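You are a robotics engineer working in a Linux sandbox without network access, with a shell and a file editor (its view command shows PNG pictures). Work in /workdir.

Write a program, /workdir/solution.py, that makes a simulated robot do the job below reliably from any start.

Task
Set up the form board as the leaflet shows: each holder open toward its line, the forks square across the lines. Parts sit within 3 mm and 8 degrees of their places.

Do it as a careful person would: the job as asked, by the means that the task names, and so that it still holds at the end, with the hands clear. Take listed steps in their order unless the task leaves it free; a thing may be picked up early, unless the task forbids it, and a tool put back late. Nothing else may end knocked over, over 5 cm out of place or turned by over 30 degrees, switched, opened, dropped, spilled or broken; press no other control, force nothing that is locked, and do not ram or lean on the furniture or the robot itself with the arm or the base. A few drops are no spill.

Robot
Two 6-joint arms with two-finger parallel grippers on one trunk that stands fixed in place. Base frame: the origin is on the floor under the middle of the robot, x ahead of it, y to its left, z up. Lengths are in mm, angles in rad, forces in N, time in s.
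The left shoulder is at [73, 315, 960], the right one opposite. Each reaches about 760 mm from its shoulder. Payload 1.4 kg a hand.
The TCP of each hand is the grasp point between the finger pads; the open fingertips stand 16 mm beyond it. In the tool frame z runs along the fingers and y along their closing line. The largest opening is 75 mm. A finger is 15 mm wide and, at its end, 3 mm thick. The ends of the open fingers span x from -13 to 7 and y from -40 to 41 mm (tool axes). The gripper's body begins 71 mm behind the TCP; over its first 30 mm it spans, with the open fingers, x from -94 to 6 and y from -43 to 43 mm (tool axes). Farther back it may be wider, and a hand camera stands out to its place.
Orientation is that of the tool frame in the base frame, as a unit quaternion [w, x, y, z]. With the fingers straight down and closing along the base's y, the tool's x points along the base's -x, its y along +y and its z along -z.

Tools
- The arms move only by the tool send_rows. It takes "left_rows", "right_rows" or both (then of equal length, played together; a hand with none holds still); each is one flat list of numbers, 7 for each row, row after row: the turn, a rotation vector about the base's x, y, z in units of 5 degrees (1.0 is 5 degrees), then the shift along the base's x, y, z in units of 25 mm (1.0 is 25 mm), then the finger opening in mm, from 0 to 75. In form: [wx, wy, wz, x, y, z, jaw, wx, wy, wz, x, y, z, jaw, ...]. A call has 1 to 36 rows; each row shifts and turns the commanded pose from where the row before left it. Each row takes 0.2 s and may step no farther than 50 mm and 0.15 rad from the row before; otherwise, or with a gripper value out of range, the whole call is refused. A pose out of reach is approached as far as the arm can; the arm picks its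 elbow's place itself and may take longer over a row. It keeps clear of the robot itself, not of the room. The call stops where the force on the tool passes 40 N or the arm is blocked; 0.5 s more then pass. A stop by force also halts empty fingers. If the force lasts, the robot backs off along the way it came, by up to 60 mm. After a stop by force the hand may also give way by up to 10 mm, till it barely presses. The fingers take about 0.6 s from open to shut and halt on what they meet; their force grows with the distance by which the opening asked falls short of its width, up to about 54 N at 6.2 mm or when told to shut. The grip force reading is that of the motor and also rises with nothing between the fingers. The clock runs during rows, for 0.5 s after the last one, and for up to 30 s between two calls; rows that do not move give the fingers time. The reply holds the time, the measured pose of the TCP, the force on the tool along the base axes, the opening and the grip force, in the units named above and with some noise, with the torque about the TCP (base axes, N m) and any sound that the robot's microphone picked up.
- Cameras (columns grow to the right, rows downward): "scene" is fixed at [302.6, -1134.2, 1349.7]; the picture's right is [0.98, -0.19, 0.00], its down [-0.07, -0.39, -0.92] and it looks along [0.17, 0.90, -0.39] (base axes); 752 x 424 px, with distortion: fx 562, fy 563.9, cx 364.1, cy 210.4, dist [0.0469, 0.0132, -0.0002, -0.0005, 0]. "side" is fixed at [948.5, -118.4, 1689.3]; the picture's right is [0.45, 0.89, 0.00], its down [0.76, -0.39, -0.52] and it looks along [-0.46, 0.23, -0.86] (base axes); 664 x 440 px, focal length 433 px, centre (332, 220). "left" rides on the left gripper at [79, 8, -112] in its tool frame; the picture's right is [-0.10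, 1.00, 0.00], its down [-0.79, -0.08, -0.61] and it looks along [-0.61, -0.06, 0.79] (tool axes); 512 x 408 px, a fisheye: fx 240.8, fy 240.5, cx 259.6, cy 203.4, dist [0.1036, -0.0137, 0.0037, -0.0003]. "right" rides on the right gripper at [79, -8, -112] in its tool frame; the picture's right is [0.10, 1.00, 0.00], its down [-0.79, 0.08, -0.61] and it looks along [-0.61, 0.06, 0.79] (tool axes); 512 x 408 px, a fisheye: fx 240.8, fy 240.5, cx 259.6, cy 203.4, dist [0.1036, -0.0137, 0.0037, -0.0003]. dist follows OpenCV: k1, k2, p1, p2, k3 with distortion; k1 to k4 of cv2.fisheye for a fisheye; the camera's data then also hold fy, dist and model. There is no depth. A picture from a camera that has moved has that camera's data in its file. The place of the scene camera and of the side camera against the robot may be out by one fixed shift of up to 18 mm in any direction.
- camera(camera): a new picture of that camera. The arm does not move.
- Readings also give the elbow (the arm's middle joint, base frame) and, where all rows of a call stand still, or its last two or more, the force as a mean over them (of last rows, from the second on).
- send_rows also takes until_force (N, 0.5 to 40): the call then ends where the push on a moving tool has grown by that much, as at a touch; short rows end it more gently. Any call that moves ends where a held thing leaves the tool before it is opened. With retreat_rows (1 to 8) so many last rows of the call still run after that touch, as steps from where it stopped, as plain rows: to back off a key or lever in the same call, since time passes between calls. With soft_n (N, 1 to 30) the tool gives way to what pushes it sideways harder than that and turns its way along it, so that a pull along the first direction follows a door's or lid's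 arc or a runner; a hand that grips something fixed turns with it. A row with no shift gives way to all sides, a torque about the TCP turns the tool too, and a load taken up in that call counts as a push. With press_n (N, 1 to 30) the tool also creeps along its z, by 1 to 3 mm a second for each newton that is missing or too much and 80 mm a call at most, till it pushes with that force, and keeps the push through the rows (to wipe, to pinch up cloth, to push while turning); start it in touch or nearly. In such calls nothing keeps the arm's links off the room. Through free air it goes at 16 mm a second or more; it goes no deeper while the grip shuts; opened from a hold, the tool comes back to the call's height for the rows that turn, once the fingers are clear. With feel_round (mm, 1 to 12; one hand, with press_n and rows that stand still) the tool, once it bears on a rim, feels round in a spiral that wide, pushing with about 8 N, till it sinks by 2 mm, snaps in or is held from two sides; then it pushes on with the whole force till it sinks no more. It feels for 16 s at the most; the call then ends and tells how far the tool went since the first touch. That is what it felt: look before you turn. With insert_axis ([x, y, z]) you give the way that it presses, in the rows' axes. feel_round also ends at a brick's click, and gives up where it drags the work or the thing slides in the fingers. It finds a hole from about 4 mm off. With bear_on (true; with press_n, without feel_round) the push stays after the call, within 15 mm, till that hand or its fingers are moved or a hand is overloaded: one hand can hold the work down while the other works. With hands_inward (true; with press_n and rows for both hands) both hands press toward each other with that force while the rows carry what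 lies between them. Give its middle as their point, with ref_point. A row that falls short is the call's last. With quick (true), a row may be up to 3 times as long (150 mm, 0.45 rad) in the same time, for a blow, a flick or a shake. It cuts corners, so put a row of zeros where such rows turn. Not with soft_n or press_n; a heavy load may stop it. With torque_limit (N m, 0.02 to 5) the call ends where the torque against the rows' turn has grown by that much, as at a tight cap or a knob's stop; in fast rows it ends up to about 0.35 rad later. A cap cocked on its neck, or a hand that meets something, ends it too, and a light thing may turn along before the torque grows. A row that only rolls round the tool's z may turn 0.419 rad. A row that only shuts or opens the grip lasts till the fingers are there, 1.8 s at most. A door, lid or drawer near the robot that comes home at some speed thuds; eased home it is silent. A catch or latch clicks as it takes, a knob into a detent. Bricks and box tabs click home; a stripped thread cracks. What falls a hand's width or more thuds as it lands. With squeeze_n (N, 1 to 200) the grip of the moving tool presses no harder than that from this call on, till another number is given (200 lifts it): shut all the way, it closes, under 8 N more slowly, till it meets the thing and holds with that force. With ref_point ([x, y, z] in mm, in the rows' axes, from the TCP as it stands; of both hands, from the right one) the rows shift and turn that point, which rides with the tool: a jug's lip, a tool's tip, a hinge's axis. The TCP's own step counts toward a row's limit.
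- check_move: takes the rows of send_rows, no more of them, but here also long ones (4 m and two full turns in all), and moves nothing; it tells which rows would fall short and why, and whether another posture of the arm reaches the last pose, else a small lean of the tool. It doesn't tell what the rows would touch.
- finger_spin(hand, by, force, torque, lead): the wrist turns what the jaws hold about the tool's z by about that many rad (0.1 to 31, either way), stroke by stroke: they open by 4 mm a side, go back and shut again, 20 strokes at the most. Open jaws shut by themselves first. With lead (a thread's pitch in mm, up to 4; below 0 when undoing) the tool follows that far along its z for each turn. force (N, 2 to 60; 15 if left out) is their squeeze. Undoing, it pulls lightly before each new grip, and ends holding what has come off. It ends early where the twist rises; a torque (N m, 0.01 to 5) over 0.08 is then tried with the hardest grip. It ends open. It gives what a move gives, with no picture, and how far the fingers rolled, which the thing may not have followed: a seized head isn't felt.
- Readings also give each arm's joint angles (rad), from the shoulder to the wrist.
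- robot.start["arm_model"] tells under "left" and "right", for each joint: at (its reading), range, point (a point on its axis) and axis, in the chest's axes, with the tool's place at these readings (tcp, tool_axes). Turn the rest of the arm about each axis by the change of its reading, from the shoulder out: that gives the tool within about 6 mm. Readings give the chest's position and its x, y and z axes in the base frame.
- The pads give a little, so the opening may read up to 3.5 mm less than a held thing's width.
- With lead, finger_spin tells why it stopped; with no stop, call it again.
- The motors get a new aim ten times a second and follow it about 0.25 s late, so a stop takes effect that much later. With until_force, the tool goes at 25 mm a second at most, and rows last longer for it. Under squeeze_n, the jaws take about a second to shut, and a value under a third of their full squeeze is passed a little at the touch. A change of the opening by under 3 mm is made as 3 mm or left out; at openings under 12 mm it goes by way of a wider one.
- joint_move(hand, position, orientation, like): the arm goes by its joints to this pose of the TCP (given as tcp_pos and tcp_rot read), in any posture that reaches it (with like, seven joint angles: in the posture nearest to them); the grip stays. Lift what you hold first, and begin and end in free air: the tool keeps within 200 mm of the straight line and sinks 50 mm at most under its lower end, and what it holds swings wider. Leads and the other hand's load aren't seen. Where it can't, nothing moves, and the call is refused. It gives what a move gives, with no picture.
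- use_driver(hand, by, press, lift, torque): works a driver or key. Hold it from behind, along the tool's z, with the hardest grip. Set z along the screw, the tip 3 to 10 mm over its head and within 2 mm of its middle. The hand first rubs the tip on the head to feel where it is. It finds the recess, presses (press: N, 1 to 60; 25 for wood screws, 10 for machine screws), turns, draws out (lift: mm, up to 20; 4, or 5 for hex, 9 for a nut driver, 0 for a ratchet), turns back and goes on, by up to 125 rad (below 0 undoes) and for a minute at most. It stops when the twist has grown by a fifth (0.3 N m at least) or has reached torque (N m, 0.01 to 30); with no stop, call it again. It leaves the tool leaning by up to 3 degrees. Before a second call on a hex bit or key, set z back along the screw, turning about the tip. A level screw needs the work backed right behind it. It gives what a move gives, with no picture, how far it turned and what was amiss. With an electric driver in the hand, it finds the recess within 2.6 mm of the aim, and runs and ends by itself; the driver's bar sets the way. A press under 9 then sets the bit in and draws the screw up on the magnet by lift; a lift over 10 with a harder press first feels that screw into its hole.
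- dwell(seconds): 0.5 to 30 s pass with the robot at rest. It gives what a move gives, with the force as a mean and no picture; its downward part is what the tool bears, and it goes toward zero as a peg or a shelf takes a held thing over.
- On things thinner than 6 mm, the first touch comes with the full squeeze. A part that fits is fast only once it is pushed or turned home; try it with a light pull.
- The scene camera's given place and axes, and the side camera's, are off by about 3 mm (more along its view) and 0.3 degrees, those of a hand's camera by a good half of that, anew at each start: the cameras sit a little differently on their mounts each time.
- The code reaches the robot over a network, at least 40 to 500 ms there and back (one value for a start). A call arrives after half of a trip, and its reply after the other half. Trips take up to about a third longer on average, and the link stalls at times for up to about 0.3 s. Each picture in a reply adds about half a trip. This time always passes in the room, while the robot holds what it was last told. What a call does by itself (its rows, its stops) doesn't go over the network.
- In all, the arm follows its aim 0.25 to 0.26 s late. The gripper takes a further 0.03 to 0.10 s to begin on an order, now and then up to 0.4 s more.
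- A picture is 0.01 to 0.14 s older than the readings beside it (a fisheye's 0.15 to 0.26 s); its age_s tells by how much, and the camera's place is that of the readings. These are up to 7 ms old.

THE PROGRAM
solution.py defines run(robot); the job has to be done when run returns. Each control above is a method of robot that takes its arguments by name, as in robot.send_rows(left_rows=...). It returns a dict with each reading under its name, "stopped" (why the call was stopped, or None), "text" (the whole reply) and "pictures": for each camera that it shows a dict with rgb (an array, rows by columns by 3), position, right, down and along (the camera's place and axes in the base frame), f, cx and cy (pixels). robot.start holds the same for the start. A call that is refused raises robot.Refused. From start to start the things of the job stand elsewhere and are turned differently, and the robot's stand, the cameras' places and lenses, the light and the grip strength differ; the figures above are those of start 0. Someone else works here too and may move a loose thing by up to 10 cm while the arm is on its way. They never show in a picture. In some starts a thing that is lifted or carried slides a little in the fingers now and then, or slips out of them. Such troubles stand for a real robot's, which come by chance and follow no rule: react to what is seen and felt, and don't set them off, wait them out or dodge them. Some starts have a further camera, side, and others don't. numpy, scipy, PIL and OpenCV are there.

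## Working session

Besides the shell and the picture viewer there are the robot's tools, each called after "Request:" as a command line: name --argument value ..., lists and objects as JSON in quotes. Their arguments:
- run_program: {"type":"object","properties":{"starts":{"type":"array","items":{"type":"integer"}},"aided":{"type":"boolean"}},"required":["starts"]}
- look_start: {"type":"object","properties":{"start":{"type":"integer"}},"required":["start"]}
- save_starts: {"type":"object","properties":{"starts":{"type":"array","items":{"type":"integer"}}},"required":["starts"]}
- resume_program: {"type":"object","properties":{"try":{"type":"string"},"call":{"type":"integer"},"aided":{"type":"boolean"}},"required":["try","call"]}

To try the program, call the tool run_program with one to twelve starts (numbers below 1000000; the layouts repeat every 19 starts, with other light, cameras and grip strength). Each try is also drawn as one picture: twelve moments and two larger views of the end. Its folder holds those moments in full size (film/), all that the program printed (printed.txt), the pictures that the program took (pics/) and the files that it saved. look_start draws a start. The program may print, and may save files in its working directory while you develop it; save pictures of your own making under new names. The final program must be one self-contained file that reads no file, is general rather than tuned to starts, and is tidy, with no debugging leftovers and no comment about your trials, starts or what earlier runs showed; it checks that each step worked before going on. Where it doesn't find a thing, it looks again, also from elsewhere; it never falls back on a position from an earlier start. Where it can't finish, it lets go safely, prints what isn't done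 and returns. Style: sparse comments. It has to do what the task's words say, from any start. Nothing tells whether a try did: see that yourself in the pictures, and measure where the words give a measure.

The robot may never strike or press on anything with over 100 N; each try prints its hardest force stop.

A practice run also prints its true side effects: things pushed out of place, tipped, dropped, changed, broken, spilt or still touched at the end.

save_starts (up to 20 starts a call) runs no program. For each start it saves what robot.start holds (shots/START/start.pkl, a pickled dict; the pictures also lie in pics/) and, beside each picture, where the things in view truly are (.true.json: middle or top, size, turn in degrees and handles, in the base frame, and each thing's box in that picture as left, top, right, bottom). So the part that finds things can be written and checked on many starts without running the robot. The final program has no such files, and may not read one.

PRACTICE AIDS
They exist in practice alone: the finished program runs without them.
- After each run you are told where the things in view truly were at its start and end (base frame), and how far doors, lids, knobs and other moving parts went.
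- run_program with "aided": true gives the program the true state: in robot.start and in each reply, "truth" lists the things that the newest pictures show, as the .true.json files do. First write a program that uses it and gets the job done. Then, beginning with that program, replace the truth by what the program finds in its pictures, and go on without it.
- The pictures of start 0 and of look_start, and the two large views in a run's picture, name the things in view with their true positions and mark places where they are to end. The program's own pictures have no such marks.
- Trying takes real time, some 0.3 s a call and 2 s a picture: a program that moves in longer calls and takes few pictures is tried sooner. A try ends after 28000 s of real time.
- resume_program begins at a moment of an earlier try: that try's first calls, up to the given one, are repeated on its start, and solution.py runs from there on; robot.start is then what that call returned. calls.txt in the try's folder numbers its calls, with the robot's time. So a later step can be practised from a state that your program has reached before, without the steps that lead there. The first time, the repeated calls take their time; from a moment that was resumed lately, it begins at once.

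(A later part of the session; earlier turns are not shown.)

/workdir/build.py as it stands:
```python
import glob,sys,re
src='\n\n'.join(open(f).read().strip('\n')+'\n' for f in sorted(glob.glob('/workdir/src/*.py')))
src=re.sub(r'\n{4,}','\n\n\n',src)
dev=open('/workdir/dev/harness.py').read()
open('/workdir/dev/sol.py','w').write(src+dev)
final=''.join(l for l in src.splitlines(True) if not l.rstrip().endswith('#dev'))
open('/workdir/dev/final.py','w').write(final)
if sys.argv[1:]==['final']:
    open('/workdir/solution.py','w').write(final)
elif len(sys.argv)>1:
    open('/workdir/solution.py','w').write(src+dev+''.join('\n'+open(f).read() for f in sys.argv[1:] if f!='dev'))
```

```bash
cd /workdir && sed -n '1,620p' dev/final.py
```

```text
"""Sets up the form board: holders, clip nests, guide posts and forks, in the leaflet's order.

All places are in the board's frame (origin in the middle of its top, x away from the robot,
y to the left). Every hand picture is registered on the board's drawing, which also calibrates
the arms. Parts are found by fitting their models to the pictures.
"""
import collections
import contextlib
import functools
import itertools
import re

import cv2
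import numpy as np
from scipy import ndimage
from scipy.sparse.csgraph import dijkstra
from scipy.spatial import ConvexHull, cKDTree
from scipy.spatial.transform import Rotation

PI = np.pi
UP = np.array([0.0, 0.0, 1.0])
rad = np.radians


# ---------------------------------------------------------------- poses

def unit(v):
    v = np.asarray(v, float)
    return v / np.maximum(np.linalg.norm(v, axis=-1, keepdims=True), 1e-12)


def norm(v):
    return np.linalg.norm(v, axis=-1)


def rot(v):
    v = np.asarray(v, float)
    if v.ndim == 1:
        return cv2.Rodrigues(v)[0]
    return Rotation.from_rotvec(np.nan_to_num(v.reshape(-1, 3))).as_matrix().reshape(v.shape + (3,))


def rotvec(R):
    return Rotation.from_matrix(R.reshape(-1, 3, 3)).as_rotvec().reshape(R.shape[:-1])


def pose(R=np.eye(3), p=(0, 0, 0)):
    R, p = np.asarray(R, float), np.asarray(p, float)
    T = np.zeros(np.broadcast_shapes(R.shape[:-2], p.shape[:-1]) + (4, 4))
    T[..., :3, :3], T[..., :3, 3], T[..., 3, 3] = R, p, 1
    return T


def shift(p):
    return pose(p=p)


def turn(v):
    return pose(rot(v))


def twist(x):
    x = np.asarray(x, float)
    return pose(rot(x[..., :3]), x[..., 3:6])


def untwist(T):
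    return np.concatenate([rotvec(T[..., :3, :3]), T[..., :3, 3]], -1)


def inv(T):
    R = np.swapaxes(T[..., :3, :3], -1, -2)
    return pose(R, -(R @ T[..., :3, 3:])[..., 0])


def carry(T, P):
    P = np.asarray(P, float)
    if T.ndim == 2:
        return P @ T[:3, :3].T + T[:3, 3]
    if P.ndim == 1:
        return T[..., :3, :3] @ P + T[..., :3, 3]
    return P @ np.swapaxes(T[..., :3, :3], -1, -2) + T[..., None, :3, 3]


def angle(a, b):
    return np.arccos(np.clip((unit(a) * unit(b)).sum(-1), -1, 1))


def align(a, b):
    """The shortest turn that takes direction a to direction b."""
    axis = np.cross(a, b)
    if norm(axis) < 1e-9:
        axis = np.cross(a, [0.6, 0.8, 0.013])
    return rot(unit(axis) * angle(a, b))


def blend(A, B, t):
    return pose(rot(rotvec(B[:3, :3] @ A[:3, :3].T) * t) @ A[:3, :3], A[:3, 3] * (1 - t) + B[:3, 3] * t)


# ---------------------------------------------------------------- arm kinematics (base frame)

SIDE = {"left": 1, "right": -1}
Q_LOW = np.array([-2.583, -1.536, 0.035, -1.536, 0.035, -2.059])
Q_HIGH = np.array([3.019, 2.059, 3.054, 1.536, 3.107, 2.059])
Q_SQUARE = np.array([0, 0, PI / 2, PI / 2, PI / 2, 0])
JOINT_AT = np.array([[0, 0, 0], [20, 0, 0], [20, 0, 264], [265, 0, 324], [265, 0, 250], [265, 0, 250.0]])
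FINGERS_DOWN = np.diag([-1.0, 1, -1])
UPPER_ARM, FOREARM, FOREARM_BEND = 264.0, np.hypot(245, 60), np.arctan2(60, 245)
LINK_MASS = np.array([1.5, 1.0, 0.47, 0.4, 0.7])
WRIST_LINK, WRIST_IN_TOOL = 74.0, np.array([-44, 0, -166.3])


def forward(side, q):
    """Tool pose, joint points and joint axes, from the arm's root."""
    q = np.asarray(q, float)
    axes = np.array([[0, 0, -side], [0, 1, 0], [0, 1, 0], [0, 1, 0], [side, 0, 0], [0, 0, side]], float)
    T = np.broadcast_to(np.eye(4), q.shape[:-1] + (4, 4))
    points, directions = [], []
    for i in range(6):
        points.append(carry(T, JOINT_AT[i]))
        directions.append(T[..., :3, :3] @ axes[i])
        R = rot((q[..., i, None] - Q_SQUARE[i]) * axes[i])
        T = T @ pose(R, JOINT_AT[i] - R @ JOINT_AT[i])
    tool = T @ pose(FINGERS_DOWN, JOINT_AT[5] - FINGERS_DOWN @ WRIST_IN_TOOL)
    return tool, np.stack(points, -2), np.stack(directions, -2)


def inverse(side, T):
    """Joint angles for tool poses given from the arm's root; NaN where out of reach."""
    W = carry(T, WRIST_IN_TOOL)
    yaw = np.arctan2(W[..., 1], W[..., 0])
    M = rot(-yaw[..., None] * UP) @ T[..., :3, :3] @ FINGERS_DOWN
    pitch = np.arctan2(M[..., 0, 2], M[..., 2, 2])
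    lean = -np.arcsin(np.clip(M[..., 1, 2], -1, 1))
    roll = np.arctan2(M[..., 1, 0], M[..., 1, 1])
    x = np.hypot(W[..., 0], W[..., 1]) - JOINT_AT[1, 0] + WRIST_LINK * np.sin(pitch)
    z = W[..., 2] + WRIST_LINK * np.cos(pitch)
    c = (x * x + z * z - UPPER_ARM ** 2 - FOREARM ** 2) / (2 * UPPER_ARM * FOREARM)
    bend = np.arccos(np.where(np.abs(c) <= 1, c, np.nan))
    q2 = np.arctan2(x, z) - np.arctan2(FOREARM * np.sin(bend), UPPER_ARM + FOREARM * np.cos(bend))
    q3 = bend + FOREARM_BEND
    return np.stack([-side * yaw, q2, q3, pitch + PI - q2 - q3, PI / 2 + side * lean, side * roll], -1)


def gravity_torque(side, q):
    tool, points, axes = forward(side, q)
    centres = np.concatenate([(points[..., 1:5, :] + points[..., 2:, :]) / 2, carry(tool, (-40, 0, -95))[..., None, :]], -2)
    moments = np.cross(centres[..., None, :, :] - points[..., None, :], -9.81e-3 * UP)
    return ((moments * axes[..., None, :]).sum(-1) * LINK_MASS * (np.arange(6)[:, None] <= np.arange(1, 6))).sum(-1)


def joint_room(q):
    """How far the joints are from their ends and the elbow from straight."""
    room = np.minimum(q - Q_LOW, Q_HIGH - q).min(-1)
    return np.nan_to_num(np.minimum(room, 4 * (0.9985 - np.cos((q[..., 2] - FOREARM_BEND) / 2))), nan=-1.0)


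# ---------------------------------------------------------------- convex models

class Solid:
    def __init__(self, vertices, tag="body"):
        self.tag = tag
        self.vertices = np.asarray(vertices, float)
        hull = ConvexHull(self.vertices)
        _, first, face = np.unique(np.round(hull.equations, 4) + 0.0, axis=0, return_index=True, return_inverse=True)
        face = face.ravel()
        self.normals, self.offsets = hull.equations[first, :3], hull.equations[first, 3]
        self.triangles = self.vertices[hull.simplices]
        self.edges = []
        for i, (corners, beside) in enumerate(zip(hull.simplices, hull.neighbors)):
            for k, j in enumerate(beside):
                if i < j and face[i] != face[j]:
                    a, b = self.vertices[np.delete(corners, k)]
                    self.edges.append((a, b, self.normals[face[i]], self.normals[face[j]]))

    def distance(self, P):
        return (self.normals @ P.reshape(-1, 3).T + self.offsets[:, None]).max(0).reshape(P.shape[:-1])

    def hit(self, origin, rays):
        """Distance along each ray to the solid, inf if it misses."""
        slope = self.normals @ rays.reshape(-1, 3).T
        with np.errstate(divide="ignore", invalid="ignore"):
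            t = -(self.normals @ origin.reshape(-1, 3).T + self.offsets[:, None]) / slope
        near, far = np.where(slope < 0, t, -np.inf).max(0), np.where(slope >= 0, t, np.inf).min(0)
        return np.where((near < far) & (near > 0), near, np.inf).reshape(np.broadcast_shapes(origin.shape, rays.shape)[:-1])

    def moved(self, T):
        return Solid(carry(T, self.vertices), self.tag)


def box(x0, x1, y0, y1, z0, z1, tag="body"):
    return Solid(list(itertools.product((x0, x1), (y0, y1), (z0, z1))), tag)


def lathe(profile, at=(0, 0), tag="body", sides=20):
    a = np.arange(sides) * 2 * PI / sides
    grow = 2 / (1 + np.cos(PI / sides))
    return Solid([(at[0] + grow * r * np.cos(t), at[1] + grow * r * np.sin(t), z) for r, z in profile for t in a], tag)


def rod(a, b, radius, tag="body", sides=6):
    a, b = np.asarray(a, float), np.asarray(b, float)
    return lathe([(radius, 0), (radius, norm(b - a))], tag=tag, sides=sides).moved(pose(align(UP, b - a), a))


def distance(solids, P):
    return np.min([s.distance(P) for s in solids], axis=0)


def depth(solids, origin, rays):
    return np.min([s.hit(origin, rays) for s in solids], axis=0)


def surface_points(solids, step):
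    """Points spread over the outside of the solids, corners and edges first."""
    found = [s.vertices for s in solids]
    for s in solids:
        found += [np.linspace(a, b, int(norm(b - a) / step) + 2) for a, b, _, _ in s.edges]
    for s in solids:
        for a, b, c in s.triangles:
            n = int(2 * max(norm(b - a), norm(c - a), norm(c - b)) / step) + 1
            i, j = np.triu_indices(n + 1)
            found.append(a + np.outer(i, b - a) / n + np.outer(j - i, c - a) / n)
    P = np.vstack(found)
    P = P[distance(solids, P) > -0.3]
    tree, free, keep = cKDTree(P), np.ones(len(P), bool), []
    for i in range(len(P)):
        if free[i]:
            keep.append(i)
            free[tree.query_ball_point(P[i], 0.7 * step)] = False
    return P[keep]


# ---------------------------------------------------------------- the board's drawing and the station

HOLDER_PLACES = {"red": (0, 200, -90), "blue": (118, 70, 180), "yellow": (-90, -202, 90), "green": (80, -200, 135)}
NEST_PLACES = [(0, 22, 0), (-90, -148, 0)]
POST_PLACES = [(25, 94, 0), (-27, -12, 0), (-55, -61, 0), (29, -108, 0)]
FORK_PLACES = [(0, 140, 0), (66, 70, 90), (0, -75, 0), (35, -155, 45), (-90, -105, 0)]
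SPARE_HOLES = [(80, 150), (85, -10), (100, -70), (-75, 35)]
FORK_RACK_HOLES = [(x, y) for x in range(-125, 126, 50) for y in (308, 362)]
HOLDER_RACK_HOLES = [(x, y) for x in (86, 22, -42, -106) for y in (-306, -334)]
PIN_PITCH, PIN_LENGTH, TABLE = 28.0, 14.0, -20.0


def place_pose(place):
    return pose(rot(UP * rad(place[2])), (place[0], place[1], 0))


HOLDER_HOLES = [tuple(carry(place_pose(p), (s * PIN_PITCH / 2, 0, 0))[:2])
                for p in HOLDER_PLACES.values() for s in (-1, 1)]
BOARD_HOLES = HOLDER_HOLES + [p[:2] for p in NEST_PLACES + POST_PLACES + FORK_PLACES] + SPARE_HOLES
HOLE_MARKS = np.array([(*h, -2.2) for h in BOARD_HOLES] + [(*h, 0) for h in FORK_RACK_HOLES + HOLDER_RACK_HOLES])

BOARD = box(-150, 150, -240, 240, TABLE, 0, "board")
STATION = [BOARD,
           box(-145, 145, 287, 383, TABLE, 0, "rack"), box(-145, 145, 275, 395, TABLE, TABLE + 3, "rack"),
           box(-140, 120, -354, -286, TABLE, 0, "rack"), box(-140, 120, -366, -274, TABLE, TABLE + 3, "rack"),
           box(245, 470, -665, -495, TABLE, 110, "bin"), box(285, 470, 495, 685, TABLE, 15, "coil")]
BENCH = box(-207, 470, -685, 685, TABLE - 30, TABLE, "bench")
LEAFLET = Solid([(x, y, TABLE + z) for x, z in ((0, 0), (193, 0), (140, 265), (150, 265)) for y in (-210, 210)], "leaflet")
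LEAFLET_ZONE = box(170, 480, -340, 340, TABLE, 250)
SHOULDER_PLATE = box(-80, 162, -440, 440, 830, 895, "robot")


def drawn_lines():
    """The printed strokes as (points, width)."""
    def frame(place, corners):
        return carry(place_pose(place), [(x, y, 0) for x, y in corners])[:, :2]

    def ring(place, r):
        return frame(place, [(r * np.cos(a), r * np.sin(a)) for a in np.linspace(0, 2 * PI, 17)])

    lines = [([(0, 177), (0, 36)], 6), ([(0, 8), (0, -120), (63.7, -183.7)], 6), ([(0, 70), (95, 70)], 3.5),
             ([(0, -35), (-55, -35), (-90, -70), (-90, -134)], 3.5), ([(-90, -162), (-90, -179)], 3.5),
             ([(143, 233), (-143, 233), (-143, -233), (143, -233), (143, 233)], 0.6),
             ([(-85, 227), (-137, 227), (-137, 83), (-85, 83), (-85, 227)], 0.5)]
    lines += [(frame(p, [(24, 20), (-25, 20), (-25, -20), (24, -20)]), 2) for p in HOLDER_PLACES.values()]
    lines += [(frame(p, [(15.5, 8.5), (-15.5, 8.5), (-15.5, -8.5), (15.5, -8.5), (15.5, 8.5)]), 0.8)
              for p in FORK_PLACES]
    return lines + [(ring(p, 11.9), 1.5) for p in POST_PLACES] + [(ring(p, 13.7), 0.8) for p in NEST_PLACES]


def line_marks():
    """Points on the strokes, clear of holes and crossings, with their directions and widths."""
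    marks = []
    for k, (points, width) in enumerate(drawn_lines()):
        for a, b in zip(np.array(points[:-1], float), np.array(points[1:], float)):
            n = max(int(norm(b - a) / (4 if width > 1 else 7)), 1)
            ends = 0.5 if n < 3 else 1
            marks += [(*(a + (b - a) * t), *unit(b - a), width, k) for t in np.linspace(ends / n, 1 - ends / n, max(n - 1, 1))]
    M = np.array(marks)
    gap = norm(M[:, None, :2] - M[None, :, :2]) - M[None, :, 4] / 2
    keep = (np.where(M[:, None, 5] != M[None, :, 5], gap, 99).min(1) > 3.5)
    keep &= norm(M[:, None, :2] - HOLE_MARKS[None, :, :2]).min(1) > 9.5
    M, zero = M[keep], np.zeros((keep.sum(), 1))
    return np.hstack([M[:, :2], zero]), np.hstack([M[:, 2:4], zero]), M[:, 4]


def ink_map():
    """Distance in mm from each square millimetre of the tops to the nearest print, hole or screw."""
    def at(points):
        return np.rint((np.array(points, float)[..., ::-1] + INK_ORIGIN[::-1]) * 16).astype(np.int32)

    blank = np.ones(2 * INK_ORIGIN, np.uint8)
    for points, width in drawn_lines():
        cv2.polylines(blank, [at(points)], False, 0, max(int(width), 1), shift=4)
    for spots, r in ((BOARD_HOLES, 7), (FORK_RACK_HOLES + HOLDER_RACK_HOLES + SCREWS, 5)):
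        for p in spots:
            cv2.circle(blank, at(p).tolist(), 16 * r, 0, -1, shift=4)
    for x0, x1, y0, y1 in LETTERING:
        cv2.rectangle(blank, *at([(x0, y0), (x1, y1)]).tolist(), 0, -1, shift=4)
    return cv2.distanceTransform(blank, cv2.DIST_L2, 5)


SCREWS = [(132, 224), (132, -224), (-132, -224), (-132, 40)]
LETTERING = [(x - 7, x + 7, y - 10, y + 10) for x, y in ((-32, 200), (118, 32), (-122, -202), (122, -200))] + [
    (-107, -91, 113, 197), (-119, -112, 92, 218), (-132, -124, 115, 196)]
INK_ORIGIN = np.array([160, 400])
INK = ink_map()
HOLES = cKDTree(HOLE_MARKS[:, :2])
LINE_POINTS, LINE_ALONG, LINE_WIDTH = line_marks()


# ---------------------------------------------------------------- the hand (tool frame)

def finger(sign):
    """One finger with its pad at y = 0, as two convex pieces."""
    tip = [(x, y, 15.5) for x in (6.5, -3) for y in (0, 3)]
    neck = [(6.5, 0.5, -7), (6.5, 6, -7), (-19, 0.5, -7), (-19, 4, -7)]
    root = [(6.5, 2.5, -64), (6.5, 24, -64), (6.5, 24, -48), (-82, 2.5, -64), (-90, 24, -64),
            (-60, 2, -46), (-90, 24, -59)]
    return [Solid(np.array(v) * (1, sign, 1), "finger") for v in (tip + neck, neck + root)]


FINGER = {1: finger(1), -1: finger(-1)}
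HAND_BODY = [box(-94, 6, -43, 43, -92, -70, "hand"), box(-88, -70, -12, 12, -112, -92, "hand"),
             lathe([(30, -195), (30, -92)], (-44, 0), "hand", 12)]
SLIDE = {s: box(-8, 6.5, -34 * s, 24 * s, -72, -62, "hand") for s in (1, -1)}
CAMERA_ARM = [box(72, 100, -21, 21, -135, -107), rod((-15, 0, -122), (80, 0, -122), 9)]
FINGER_POINTS = np.vstack([P[(P[:, 2] > -12) == tip] for tip, step in ((True, 6.0), (False, 12.0))
                           for P in [surface_points(FINGER[1], step)]]) + (0, 0.01, 0)
FINGERS = np.vstack([FINGER_POINTS, FINGER_POINTS * (1, -1, 1)])
BODY_POINTS = surface_points(HAND_BODY + CAMERA_ARM, 16.0)


def hand_depth(origin, rays, jaw):
    """Distance along rays (tool frame) to the hand."""
    d = depth(HAND_BODY, origin, rays)
    for s in (1, -1):
        d = np.minimum(d, depth(FINGER[s] + [SLIDE[s]], origin - (0, s * jaw / 2, 0), rays))
    return d


def finger_points(jaw):
    return FINGERS + np.sign(FINGERS) * (0, jaw / 2, 0)


# ---------------------------------------------------------------- the parts (origin on the board's top, z up)

def sphere_points(n):
    z = 1 - (np.arange(n) + 0.5) * 2 / n
    a = np.arange(n) * PI * (3 - 5 ** 0.5)
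    return np.c_[np.sqrt(1 - z * z) * np.cos(a), np.sqrt(1 - z * z) * np.sin(a), z]


SIGHTS = sphere_points(240)
Outline = collections.namedtuple("Outline", "points along rim")
Templates = collections.namedtuple("Templates", "spots areas tags points along weights")
TAGS = ("body", "steel", "bore")


class Model:
    def __init__(self, kind, solids, centre, symmetry, detail, boost=(1, 1), pins=((0, 0),), step=2.0):
        """detail is the weight of the metal and the bore in a match, boost that of the colour and of the edges."""
        self.kind, self.solids, self.symmetry, self.detail, self.boost = kind, solids, symmetry, detail, boost
        self.centre = np.array([0, 0, centre], float)
        self.pins = np.array([(x, y, 0.0) for x, y in pins])
        corners = np.vstack([s.vertices for s in solids])
        self.middle = (corners.min(0) + corners.max(0)) / 2
        self.radius = norm(corners - self.middle).max()
        self.reach = norm(corners - self.centre).max()
        self.hull = corners[ConvexHull(corners).vertices]
        found = []
        for s in solids:
            others = [o for o in solids if o is not s]
            for a, b, n1, n2 in s.edges:
                n = int(np.ceil(norm(b - a) / step))
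                for P in a + np.outer((np.arange(n) + 0.5) / n, b - a):
                    sharp = n1 @ n2 < 0.75
                    probes = P + 0.3 * np.array([n1 - 0.5 * n2, n2 - 0.5 * n1])
                    seam = others and distance(others, probes).min() < 0 < distance(others, P[None] + 0.3 * (n1 + n2))
                    buried = others and distance(others, P[None] + 0.3 * (n1 + n2)) < 0
                    if not seam and not buried:
                        found.append((*P, *unit(b - a), *n1, *n2, sharp, norm(b - a) / n))
        self.edge_table = np.array(found)

    def points(self):
        return surface_points(self.solids, 3.0)

    def few_points(self):
        return surface_points(self.solids, 0.22 * self.radius + 1)

    def templates(self):
        """For each line of sight, points spread over what is seen of the part and along its edges."""
        def spread(count, among):
            return np.linspace(0, among, count, endpoint=False).astype(int)

        grid = np.moveaxis(np.mgrid[-1:1:61j, -1:1:61j], 0, -1).reshape(-1, 2) * self.radius
        cell, rows = (self.radius / 30) ** 2, []
        grid = grid[norm(grid) < self.radius]
        grid = grid[np.argsort(np.rint(grid[:, 0] / 4) * 1e3 + grid[:, 1], kind="stable")]
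        tag_of = np.array([TAGS.index(s.tag) for s in self.solids])
        for sight in SIGHTS:
            origins = self.middle + 100 * sight + grid @ align(UP, sight)[:, :2].T
            hits = np.array([s.hit(origins, -sight) for s in self.solids])
            far, tags = hits.min(0), tag_of[hits.argmin(0)]
            spots, areas = [], []
            for count, k in ((70, tags == 0), (30, tags > 0)):
                k = np.flatnonzero(k & np.isfinite(far))
                areas += [len(k) * cell / count] * count
                spots += list(k[spread(count, len(k))]) if len(k) else [spots[0] if spots else far.argmin()] * count
            edge = self.outline(self.middle + 250 * sight)
            length = np.cumsum(norm(np.cross(edge.along, sight)))
            k = np.searchsorted(length, (np.arange(110) + 0.5) / 110 * length[-1])
            along = edge.along[k] / norm(np.cross(edge.along[k], sight))[:, None] * length[-1] / 110
            rows.append((origins[spots] - far[spots, None] * sight, areas, tags[spots], edge.points[k], along, edge.rim[k]))
        spots, areas, tags, points, along, rim = (np.array(x, np.float32) for x in zip(*rows))
        areas *= np.where(tags > 0, self.detail, 1)
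        steel = distance([s for s in self.solids if s.tag == "body"], points) > 0.5
        weights = ((0.7 + 0.3 * rim) * np.where(steel, min(self.detail, 1), 1)).astype(np.float32)
        along /= (norm(along) * rim * weights).sum(1).mean()
        return Templates(spots, areas / areas.sum(1).mean(), tags.astype(np.int32), points, along, weights)

    def lookalikes(self):
        """Turns of the part that leave it looking much the same."""
        turns = Rotation.create_group("O").as_matrix() if self.symmetry else np.array([np.eye(3), np.diag([1.0, -1, -1])])
        return pose(turns, self.centre - turns @ self.centre)

    def apart(self, A, B):
        """How far poses differ: in mm at the centre, and in rad beyond the part's symmetry."""
        turns = [angle(A[..., :3, 2], B[..., :3, 2])]
        if self.symmetry:
            a = angle(A[..., :3, 0], B[..., :3, 0])
            turns.append(a if self.symmetry == 1 else np.minimum(a, PI - a))
        return norm(carry(A, self.centre) - carry(B, self.centre)), np.max(turns, axis=0)

    def nearest(self, T, like):
        """The pose that is the same as T for this part and turned most like the other."""
        if not self.symmetry:
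            return pose(align(like[:3, 2], T[:3, 2]) @ like[:3, :3], T[:3, 3])
        return T @ turn(UP * PI) if self.symmetry == 2 and T[:3, 0] @ like[:3, 0] < 0 else T

    def outline(self, eye):
        """The edge points seen from eye, their directions, lengths and whether they lie on the rim."""
        E = self.edge_table
        front1, front2 = (((eye - E[:, :3]) * E[:, k:k + 3]).sum(1) > 0 for k in (6, 9))
        rim = front1 != front2
        keep = rim | (front1 & (E[:, 12] > 0))
        E, rim = E[keep], rim[keep]
        to = E[:, :3] + 0.05 * (E[:, 6:9] + E[:, 9:12]) - eye
        seen = depth(self.solids, eye, unit(to)) > norm(to) - 0.5
        return Outline(E[seen, :3], E[seen, 3:6] * E[seen, 13:], rim[seen])


def pin(x=0):
    return lathe([(2.7, -PIN_LENGTH), (3.7, 1 - PIN_LENGTH), (3.7, 0.3)], (x, 0), "steel", 12)


HOLDER = Model("holder", [box(-22.8, 22.8, -17.8, 17.8, 0.3, 9.2), box(-22.8, -16.1, -17.8, 17.8, 9.2, 29.6),
                          box(-16.1, 22.8, 12.9, 17.8, 9.2, 23.6), box(-16.1, 22.8, -17.8, -12.9, 9.2, 23.6),
                          pin(-14), pin(14)], 12, 1, 2.5, (0.9, 1.7), pins=((-14, 0), (14, 0)))
NEST = Model("nest", [lathe([(12, 0), (12, 29.7)]), pin(), lathe([(3.6, 29.6), (3.6, 29.8)], tag="bore", sides=12)],
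             14, 0, 2.0, (1, 2.5))
POST = Model("post", [lathe([(10, 0), (10, 4.4)]), lathe([(6.5, 4.4), (6.5, 54.3)]),
                      lathe([(9.35, 54.3), (9.35, 57.2)]), pin()], 28, 0, 1.5)
FORK = Model("fork", [box(-13.2, 13.2, -6.8, 6.8, 0, 12), pin()]
             + [rod((s * x0, 0, z0), (s * x1, 0, z1), 2.4, "steel", 10) for s in (1, -1)
                for x0, z0, x1, z1 in ((8.6, 12, 8.6, 46), (8.6, 46, 12.2, 59.3))], 8, 2, 0.5, (1.5, 1.5))
MODELS = {"red": HOLDER, "blue": HOLDER, "yellow": HOLDER, "green": HOLDER, "white": NEST, "orange": POST, "black": FORK}
PLACES = ([(colour, place_pose(p)) for colour, p in HOLDER_PLACES.items()] + [("white", place_pose(p)) for p in NEST_PLACES]
          + [("orange", place_pose(p)) for p in POST_PLACES] + [("black", place_pose(p)) for p in FORK_PLACES])
STOCK = collections.Counter(colour for colour, _ in PLACES)


# ---------------------------------------------------------------- pictures

def sample(image, uv):
    uv = np.asarray(uv, np.float32)
    flat = uv.reshape(-1, 2)
    if not len(flat):
        return np.zeros(uv.shape[:-1] + image.shape[2:], image.dtype)
    grid = np.resize(flat, (-(-len(flat) // 1024), 1024, 2))
    out = cv2.remap(image, grid, None, cv2.INTER_LINEAR, borderMode=cv2.BORDER_REPLICATE)
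    return out.reshape((-1,) + image.shape[2:])[:len(flat)].reshape(uv.shape[:-1] + image.shape[2:])


def peak(score, steps):
    """Place and height of each row's maximum, between the samples."""
    k = np.clip(score.argmax(1), 1, len(steps) - 2)
    rows = np.arange(len(score))
    a, b, c = score[rows, k - 1], score[rows, k], score[rows, k + 1]
    between = np.clip(0.5 * (a - c) / np.minimum(a - 2 * b + c, -1e-9), -1, 1)
    inner = (b >= a) & (b >= c)
    return steps[k] + between * (steps[1] - steps[0]), np.where(inner, b, -np.inf), k


FAR = 5000
NUDGE = 1e-4
NUDGES = [twist(d * NUDGE) for d in np.eye(6)]
Fix = collections.namedtuple("Fix", "T covariance at A b marks share expected")


class Lens:
    def __init__(self, picture):
        self.focal = np.array([picture["f"], picture.get("fy", picture["f"])])
        self.centre = np.array([picture["cx"], picture["cy"]])
        self.k = np.asarray(picture["dist"], float)
        self.size = np.array(picture["rgb"].shape[1::-1])
        self.grid = self.rays(np.stack(np.meshgrid(*map(np.arange, self.size)), -1))

    def stretch(self, t):
        t2 = t * t
        return 1 + t2 * (self.k[0] + t2 * (self.k[1] + t2 * (self.k[2] + t2 * self.k[3])))

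    def project(self, X):
        r = np.hypot(X[..., 0], X[..., 1]) + 1e-9
        t = np.minimum(np.arctan2(r, X[..., 2]), 1.6)
        return X[..., :2] * (t * self.stretch(t) / r)[..., None] * self.focal + self.centre

    def rays(self, uv):
        xy = (np.asarray(uv, float) - self.centre) / self.focal
        t = d = norm(xy) + 1e-12
        for _ in range(8):
            t = d / self.stretch(t)
        return np.concatenate([xy * (np.sin(t) / d)[..., None], np.cos(t)[..., None]], -1)

    def hand_depth(self, mount, jaw):
        coarse = hand_depth(mount[:3, 3], self.grid[::2, ::2] @ mount[:3, :3].T, jaw)
        return cv2.erode(self.full(np.minimum(coarse, FAR).astype(np.uint16)), np.ones((5, 5)))

    def full(self, half):
        return np.repeat(np.repeat(half, 2, 0), 2, 1)[:self.size[1], :self.size[0]]

    def inside(self, uv, border=3):
        return (((uv >= border) & (uv <= self.size - 1 - border)).all(-1)
                & (norm((uv - self.centre) / self.focal) < 1.16 - border / self.focal[0]))


class View:
    """A hand picture. T is the camera's pose, mount its pose in the tool frame."""

    def __init__(self, picture, lens, mount, T, jaw):
        self.raw, self.lens, self.mount, self.T, self.jaw = picture["rgb"], lens, mount, T, jaw
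        self.hand = lens.hand_depth(mount, jaw)
        rgb = self.rgb
        self.ink = np.log(rgb.min(2) + 8)
        self.white = np.percentile(rgb.mean(2), 97)
        self.spots = self.dark_spots(rgb.mean(2))

    @property
    def rgb(self):
        return cv2.GaussianBlur(self.raw.astype(np.float32), (0, 0), 0.6)

    @property
    def tool(self):
        return self.T @ inv(self.mount)

    def project(self, P, T=None):
        return self.lens.project(carry(inv(self.T if T is None else T), P))

    def rays(self, uv):
        return self.lens.rays(uv) @ self.T[:3, :3].T

    def doubt(self, point):
        """Covariance of the turn about a point, and of its shift, that the doubt in the camera's pose makes."""
        R = self.T[:3, :3]
        J = np.block([[R, np.zeros((3, 3))], [np.cross(R.T, point - self.T[:3, 3]).T, R]])
        return J @ self.covariance @ J.T

    def hand_at(self, uv):
        at = np.clip(np.rint(uv).astype(int), 0, self.lens.size - 1)
        return self.hand[at[..., 1], at[..., 0]]

    def unhidden(self, P, things=(), T=None):
        """Which points are in the picture and hidden neither by the hand nor by the things."""
        T = self.T if T is None else T
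        uv, offset = self.project(P, T), P - T[:3, 3]
        reach, rays = norm(offset), unit(offset)
        seen = self.lens.inside(uv) & (self.hand_at(uv) > reach)
        for model, at in things:
            to = carry(at, model.middle) - T[:3, 3]
            near = seen & (norm(np.cross(rays, to)) < model.radius + 1)
            if near.any():
                seen[near] = depth(model.solids, carry(inv(at), T[:3, 3]), rays[near] @ at[:3, :3]) > reach[near] - 1
        return seen

    @staticmethod
    def dark_spots(gray):
        """Middles of the round dark spots on a light ground."""
        ground = cv2.morphologyEx(gray, cv2.MORPH_CLOSE, cv2.getStructuringElement(cv2.MORPH_ELLIPSE, (27, 27)))
        dark = (ground - gray) / (ground + 1) * (ground > 0.45 * np.percentile(ground, 90))
        labels, _ = ndimage.label(dark > 0.45)
        spots = [(-99.0, -99.0)]
        for i, where in enumerate(ndimage.find_objects(labels)):
            m = labels[where] == i + 1
            if 3 <= m.sum() <= 400 and max(m.shape) < 3 * min(m.shape) and m.mean() > 0.5:
                y, x = ndimage.center_of_mass(m * (dark[where] - 0.4))
                spots.append((x + where[1].start, y + where[0].start))
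        return np.array(spots)

    def match_marks(self, T, reach, things):
        """Pairs board marks with the picture: points, image normals, targets along them, and spreads."""
        holes = HOLE_MARKS[self.unhidden(HOLE_MARKS, things, T)]
        holes = holes[(T[2, 3] - holes[:, 2]) / norm(holes - T[:3, 3]) ** 2 > 1 / 900]
```

```bash
cd /workdir && diff dev/final_b.py dev/final.py | cut -c1-170; grep -n '#' dev/final.py | grep -v -- '-----' | cut -c1-160
```

```text
1174c1174
<         taken = ~shrunk(~taken, 2)
---
>         covered, taken = shrunk(taken, 1), ~shrunk(~taken, 2)
1176a1177,1179
>         if colour == "black":
>             # another part's colour bleeds into its surroundings and into the thin prongs
>             maps[0, taken & ~covered] = maps[1, taken] = 0
1193c1196
<         field *= (weight * (0.3 + 0.7 * own) * ~taken / size ** 2)[..., None]
---
>         field *= (weight * np.where(taken, 0.5 * (colour == "black"), 0.3 + 0.7 * own) / size ** 2)[..., None]
1323a1327,1330
> def in_holes(model, T):
>     return hole_of(model, T) is not None
> 
> 
1523a1531,1534
>     @property
>     def doubtful(self):
>         return self.fit.lead < CLEAR_LEAD or self.fit.value < 0.4
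> 
1588,1589c1599,1600
<     def fit(self, colour, centre, views, things, guess=None, search=False, loyalty=0):
<         """The pose of a part near a place: searched among all poses, or only near a guess, which loyalty favours."""
---
>     def fit(self, colour, centre, views, things, guess=None, search=False):
>         """The pose of a part near a place: searched among all poses, or only near a guess. A seated part tends to stay so."""
1590a1602
>         seated = guess is not None and in_holes(model, guess)
1609c1621,1622
<         fits = [polish(patches, T[k], prior, resting_pulls(model, bearing)) for k in rivals]
---
>         starts = [(T[k], value[k]) for k in rivals] + ([(guess, -1)] if seated else [])
>         fits = [polish(patches, start, prior, resting_pulls(model, bearing)) for start, _ in starts]
1611,1612c1624,1626
<         values = np.maximum(score(poses), value[rivals] - 0.03)
<         best = (values if guess is None else values + loyalty * (model.apart(poses, guess)[1] < 0.3)).argmax()
---
>         values = np.maximum(score(poses), [v - 0.03 for _, v in starts])
>         loyalty = seated and 0.1 * ramp(model.apart(poses, guess)[1], 0.15, 0.05) + [0.1 * in_holes(model, P) for P in poses]
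>         best = (values + loyalty).argmax()
1614c1628
<         lead = values[best] - np.max(np.delete(values, best), initial=values[best] - 0.25)
---
>         lead = values[best] - np.max(values[model.apart(poses, poses[best])[1] > 0.3], initial=values[best] - 0.25)
1648a1663,1664
>             if colour == "white":
>                 self.detect_seated_nests(views)
1665,1666c1681,1699
<         least = 0.17 if colour == "white" and self.station.top(carry(fit.T, NEST.centre)) > -10 else 0.3
<         return fit.value > least and fit.inside + 0.6 * fit.edges > 1.2 * least and overlap < 0.1
---
>         below = carry(fit.T, MODELS[colour].centre) * (1, 1, 0)
>         faint = colour == "white" and any(s.tag in ("board", "rack") and s.distance(below) < 5 for s in STATION)
>         least = 0.17 if faint else 0.3
>         plain = fit.inside + 0.6 * fit.edges > 1.2 * least and (faint or colour != "white" or fit.inside > 0.16)
>         return fit.value > least and plain and overlap < 0.1
> 
>     def bore_gaps(self, seat, views, things):
>         """Per picture that can tell, how many pixels from a dark spot the bore of a nest in this seat would be."""
>         hole, bore = carry(seat, np.outer((-2.2, 29.7), UP))
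>         return [norm(v.spots - v.project(bore)).min() for v in views
>                 if v.unhidden(bore[None], things)[0] and unit(v.T[:3, 3] - bore)[2] > 0.55
>                 and norm(v.project(bore) - v.project(hole)) > 5]
> 
>     def detect_seated_nests(self, views):
>         for T in map(place_pose, NEST_PLACES):
>             found = np.less(self.bore_gaps(T, views, self.things()), 2)
>             known = any(norm(carry(at, m.centre) - carry(T, NEST.centre)) < 20 for m, at in self.things())
>             if self.missing("white") > 0 and not known and found.sum() >= max(2, 0.6 * len(found)):
>                 self.parts.append(Part("white", Fit(T, np.eye(6), 0.1, 0, 0, CLEAR_LEAD), views[0].number))
1675,1676c1708
<             loyalty = 0.15 * (hole_of(part.model, part.T) is not None)
<             part.take(self.fit(part.colour, part.centre, views, self.things(part), part.T, search, loyalty))
---
>             part.take(self.fit(part.colour, part.centre, views, self.things(part), part.T, search))
1689c1721
<             self.refit(part, search=part.fit.lead < CLEAR_LEAD)
---
>             self.refit(part, search=part.doubtful)
1744,1745c1776,1777
<     def survey(self, P, need, least=3.0, most=12, until=lambda: False):
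<         """Takes pictures till the points have been seen as well as needed, as far as they can be."""
---
>     def survey(self, P, need, least=3.0, most=12, until=lambda: False, within=None):
>         """Takes pictures till the points, which may lie within a part, have been seen as well as needed or as they can be."""
1754c1786
<                     worth = np.minimum(self.sight(arm, cameras, P[mine], self.ground()), np.minimum(need[mine], 0.7)).sum(1)
---
>                     worth = np.minimum(self.sight(arm, cameras, P[mine], self.ground(within)), np.minimum(need[mine], 0.7)).sum(1)
1761c1793
<                     need = np.maximum(need - np.minimum(self.sight(arm, view.T[None], P, self.ground())[0], 0.7), 0)
---
>                     need = np.maximum(need - np.minimum(self.sight(arm, view.T[None], P, self.ground(within))[0], 0.7), 0)
1787,1791c1819
<         hole, bore = carry(seat, np.outer((-2.2, 29.7), UP))
<         gaps = [norm(v.spots - v.project(bore)).min() for v in views
<                 if v.unhidden(bore[None], self.things(part))[0] and unit(v.T[:3, 3] - bore)[2] > 0.55
<                 and norm(v.project(bore) - v.project(hole)) > 5]
<         return part.fit.value < 0.12 and min(gaps, default=0) > 3
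---
>         return part.fit.value < 0.12 and min(self.bore_gaps(seat, views, self.things(part)), default=0) > 3
1804a1833,1843
>     def reassess(self, part, since):
>         """Fits a part to the newer pictures alone; False if they don't show it there."""
>         views = self.views_since(since)
>         if not views or not self.best_views(views, part.centre, self.things(part)):
>             return True
>         part.since = since
>         self.refit(part, search=True)
>         if part.fit.value < 0.6 and not in_holes(part.model, part.T):
>             self.relocate(part, views)
>         return not self.gone(part, views)
> 
1806c1845
<         """Looks at parts afresh, from more than one side."""
---
>         """Looks at parts afresh, from more than one side, and once more before a part is held to have left its place."""
1811,1819c1850,1858
<         views = self.views_since(since)
<         for part in parts:
<             if part in self.parts and views and self.best_views(views, part.centre, self.things(part)):
<                 part.since = since
<                 self.refit(part, search=True)
<                 if part.fit.value < 0.6 and hole_of(part.model, part.T) is None:
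<                     self.relocate(part, views)
<                 if self.gone(part, views):
<                     self.forget(part, part.centre, since)
---
>         for part in [p for p in parts if p in self.parts]:
>             before, was_placed = part.fit._replace(T=part.T), part not in self.loose()
>             there = self.reassess(part, since)
>             if was_placed and (not there or part in self.loose() or part.fit.value < 0.25 and part.model is not NEST):
>                 part.take(before)
>                 self.survey(carry(part.T, part.model.centre + 7 * np.vstack([np.eye(3), -np.eye(3)[:2]])), 1.1, 1, 3, within=part)
>                 there = part not in self.parts or self.reassess(part, since)
>             if not there:
>                 self.forget(part, part.centre, since)
1838c1877,1878
<                   Grip("x", 22, ([0], (-3, 0, 3), (26, 34, 42)), 2, 25), Grip("x", 29, ([0], [0], [56]), 5, 0)]}
---
>                   Grip("x", 22, ([0], (-3, 0, 3), (26, 34, 42)), 2, 25), Grip("x", 26.4, ([0], (-7, 7), [12.5]), 7),
>                   Grip("x", 29, ([0], [0], [56]), 8, 0)]}
2023,2024c2063,2064
<         """The best first step by way of a wayside."""
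<         model, grasps, lasts = part.model, grasps_of(part.model), {}
---
>         """The best first step by way of a wayside. A fallen fork may have to be stood up in a spare hole after that."""
>         model, grasps, lasts = part.model, grasps_of(part.model), []
2027,2028c2067,2073
<         for arm in self.arms:
<             costs = self.options(arm, model, goal, grasps.tools, ground, False)[0] + grasps.costs
---
>         waysides = self.waysides(part, ground, count)
>         spares = [T for T, extra, _ in waysides if extra == 0 and model is FORK and (part.T is None or part.T[2, 2] < 0.9)]
>         steep = np.flatnonzero((np.abs(grasps.tools[:, 0, 1]) > 0.9) & (np.abs(grasps.tools[:, 1, 2]) > 0.5))
>         for arm, (targets, among, more) in itertools.product(self.arms, [([goal], slice(None), 0), (spares, steep, 6)]):
>             tools = grasps.tools[among]
>             costs = np.min([self.options(arm, model, T, tools, ground, False)[0] for T in targets] or [np.inf], axis=0)
>             costs = costs + grasps.costs[among] + more
2031c2076
<                 lasts[arm] = grasps.tools[k], costs[k]
---
>                 lasts.append((arm, tools[k], costs[k]))
2033c2078
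<         for T, extra, moves in self.waysides(part, ground, count) if lasts else []:
---
>         for T, extra, moves in waysides if lasts else []:
2038,2040c2083,2084
<                 rest = min((costs + self.options(arm, model, T, tools, ground, True)[0]).min()
<                            for arm, (tools, costs) in lasts.items())
<                 far = min(arm.distance(T[:3, 3]) for arm in lasts)
---
>                 rest = min((costs + self.options(arm, model, T, tools, ground, True)[0]).min() for arm, tools, costs in lasts)
>                 far = min(arm.distance(T[:3, 3]) for arm, _, _ in lasts)
2139a2184
>     flips = flips[norm((carry(flips, model.points) - PAD_MIDDLE)[..., ::2]).min(1) < 10]
2204,2205c2249,2250
<         """Looks at a part from close by; whether it is still about where it was."""
<         planned = part.T
---
>         """Looks at a part from close by; whether it is still about where it was, and has not turned out to be in place."""
>         planned, was_loose = part.T, part in self.loose()
2208,2209c2253,2255
<             self.refit(part, search=part.fit.lead < CLEAR_LEAD)
<         return part in self.loose() and np.all(np.less(part.model.apart(part.T, planned), (10, 0.3)))
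---
>             self.refit(part, search=part.doubtful)
>         wanted = part in (self.loose() if was_loose else self.parts)
>         return wanted and np.all(np.less(part.model.apart(part.T, planned), (10, 0.3)))
2268c2314
<             if not seated or hole_of(part.model, part.T) is None or part.fit.value < 0.1:
---
>             if not seated or not in_holes(part.model, part.T) or part.fit.value < 0.1:
2305c2351
<         model, seat = part.model, hole_of(part.model, target) is not None
---
>         model, seat = part.model, in_holes(part.model, target)
2328c2374
<         """A pose in which the held part just touches free ground, however it is turned."""
---
>         """A pose in which the held part is just over free ground, however it is turned."""
2330,2332c2376,2378
<         T = arm.links(self.postures(arm, 900))[0] @ H
<         P = carry(T, part.model.few_points)
<         T = shift(-UP * (P[..., 2] - self.station.top(P)).min(1)[:, None]) @ T
---
>         tools = arm.links(self.postures(arm, 900))[0]
>         P = np.hstack([carry(tools, self.load(arm)), carry(tools, finger_points(arm.width + 12)) - 3 * UP])
>         T = shift(-UP * (P[..., 2] - self.station.top(P)).min(1)[:, None]) @ tools @ H
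2356c2402
<         """Lowers the held part onto what is below it and opens the fingers."""
---
>         """Takes the held part over open ground, lowers it onto what is below it and opens the fingers."""
2357a2404,2409
>         q = self.postures(arm, 400, (120, 200))
>         below = arm.links(q)[0][:, None, :3, 3] * (1, 1, 0) + 70 * SIGHTS[::4] * (1, 1, 0)
>         level = (self.ground().top(below) < 1) & (self.station.top(below) > TABLE - 1)
>         order = np.argsort((self.room(arm, q, self.ground(), 75, self.load(arm)) < 14) - level.mean(1))
>         with contextlib.suppress(Stopped):
>             any(self.move(arm, q[k], 0) for k in order[:3])
2370,2371c2422,2423
<     def clearing(self, spots, keep):
<         """A step that takes a loose part away from the spots."""
---
>     def clearing(self, parts, spots, within, goal):
>         """A step that takes one of the parts away from the spots, and not to the goal."""
2375c2427
<         for part in sorted((p for p in self.loose() if p not in keep and gap(p.T) < 110), key=lambda p: gap(p.T))[:3]:
---
>         for part in sorted((p for p in parts if gap(p.T) < within), key=lambda p: gap(p.T))[:3]:
2379c2431,2432
<                      if gap(T) > 120 for step in [self.best_step(part, picks, T, ground)] if np.isfinite(step.cost)]
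---
>                      if min(gap(T), norm((T - goal)[:2, 3])) > 120
>                      for step in [self.best_step(part, picks, T, ground)] if np.isfinite(step.cost)]
2382a2436,2449
>     def making_room(self, parts, goal):
>         """A step that frees the goal or one of the parts; a placed part is moved only if it hems in all of them."""
>         if not any(self.is_free(p.model, goal, self.ground(p), 1.5) for p in parts):
>             return self.clearing(self.loose(), [goal[:3, 3]], 110, goal)
>         hemmed = [p for p in parts if self.picks(p, self.station)]
>         if not hemmed:
>             return None
>         others = [p for p in self.loose() if p not in parts]
>         step = self.clearing(others, [goal[:3, 3]] + [p.centre for p in hemmed], 110, goal)
>         spots = [p.centre for p in hemmed if p.fit.value > 0.3 and p.fit.views > 1]
>         if step is None and spots and not any(self.picks(p, self.ground(p)) for p in parts):
>             step = self.clearing([p for p in self.parts if p not in self.loose() and p.relays < 3], spots, 60, goal)
>         return step
> 
2396,2401c2463
<             hemmed = [p.centre for p in parts if self.picks(p, self.station)]
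<             if not any(self.is_free(p.model, goal, self.ground(p), 1.5) for p in parts):
<                 step = self.clearing([goal[:3, 3]], [])
<             elif hemmed:
<                 step = self.clearing([goal[:3, 3]] + hemmed, parts)
<             goal = None
---
>             step, goal = self.making_room(parts, goal), None
696:# joint offsets, sag per N m, play against the last way, play with the load, wind-up, root pose, camera mount
704:# how far a joint's aim leads it by friction, by friction per N m and per N m of load
761:    # ---- where the hand truly is
871:    # ---- moving
1074:# hue, its leeway, and the least saturation
1178:            # another part's colour bleeds into its surroundings and into the thin prongs
1182:            # the steel mirrors the part's colour
1869:# the line on which the fingers close, the width there, where the pads' middle may be, a cost, the least area borne,
1870:# and how far short of that place the pads stay
1879:# per kind: which way of the part points down when it lies still, and about how many more moves it then needs
2145:# when a held part is looked at: how freely its pose follows the picture, and how much better a slid pose must match
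2202:# a try at a hole: how far aside along the camera's view, how far back against the last skid on the board,
2203:# then the heights and radii of the circles on the way down
```

```bash
cd /workdir && python3 build.py final && cp solution.py dev/final_c.py && rm -rf dev/src_c && cp -r src dev/src_c && grep -nE "open\(|pickle|truth|import " solution.py; md5sum solution.py; du -sh runs; df -h /workdir | tail -1
```

```text
7:import collections
8:import contextlib
9:import functools
10:import itertools
11:import re
13:import cv2
14:import numpy as np
15:from scipy import ndimage
16:from scipy.sparse.csgraph import dijkstra
17:from scipy.spatial import ConvexHull, cKDTree
18:from scipy.spatial.transform import Rotation
27e8efb9cffcd1a7315581149ec3868b  solution.py
8.0G	runs
/dev/vda        252G  9.7G   72G  12% /
```

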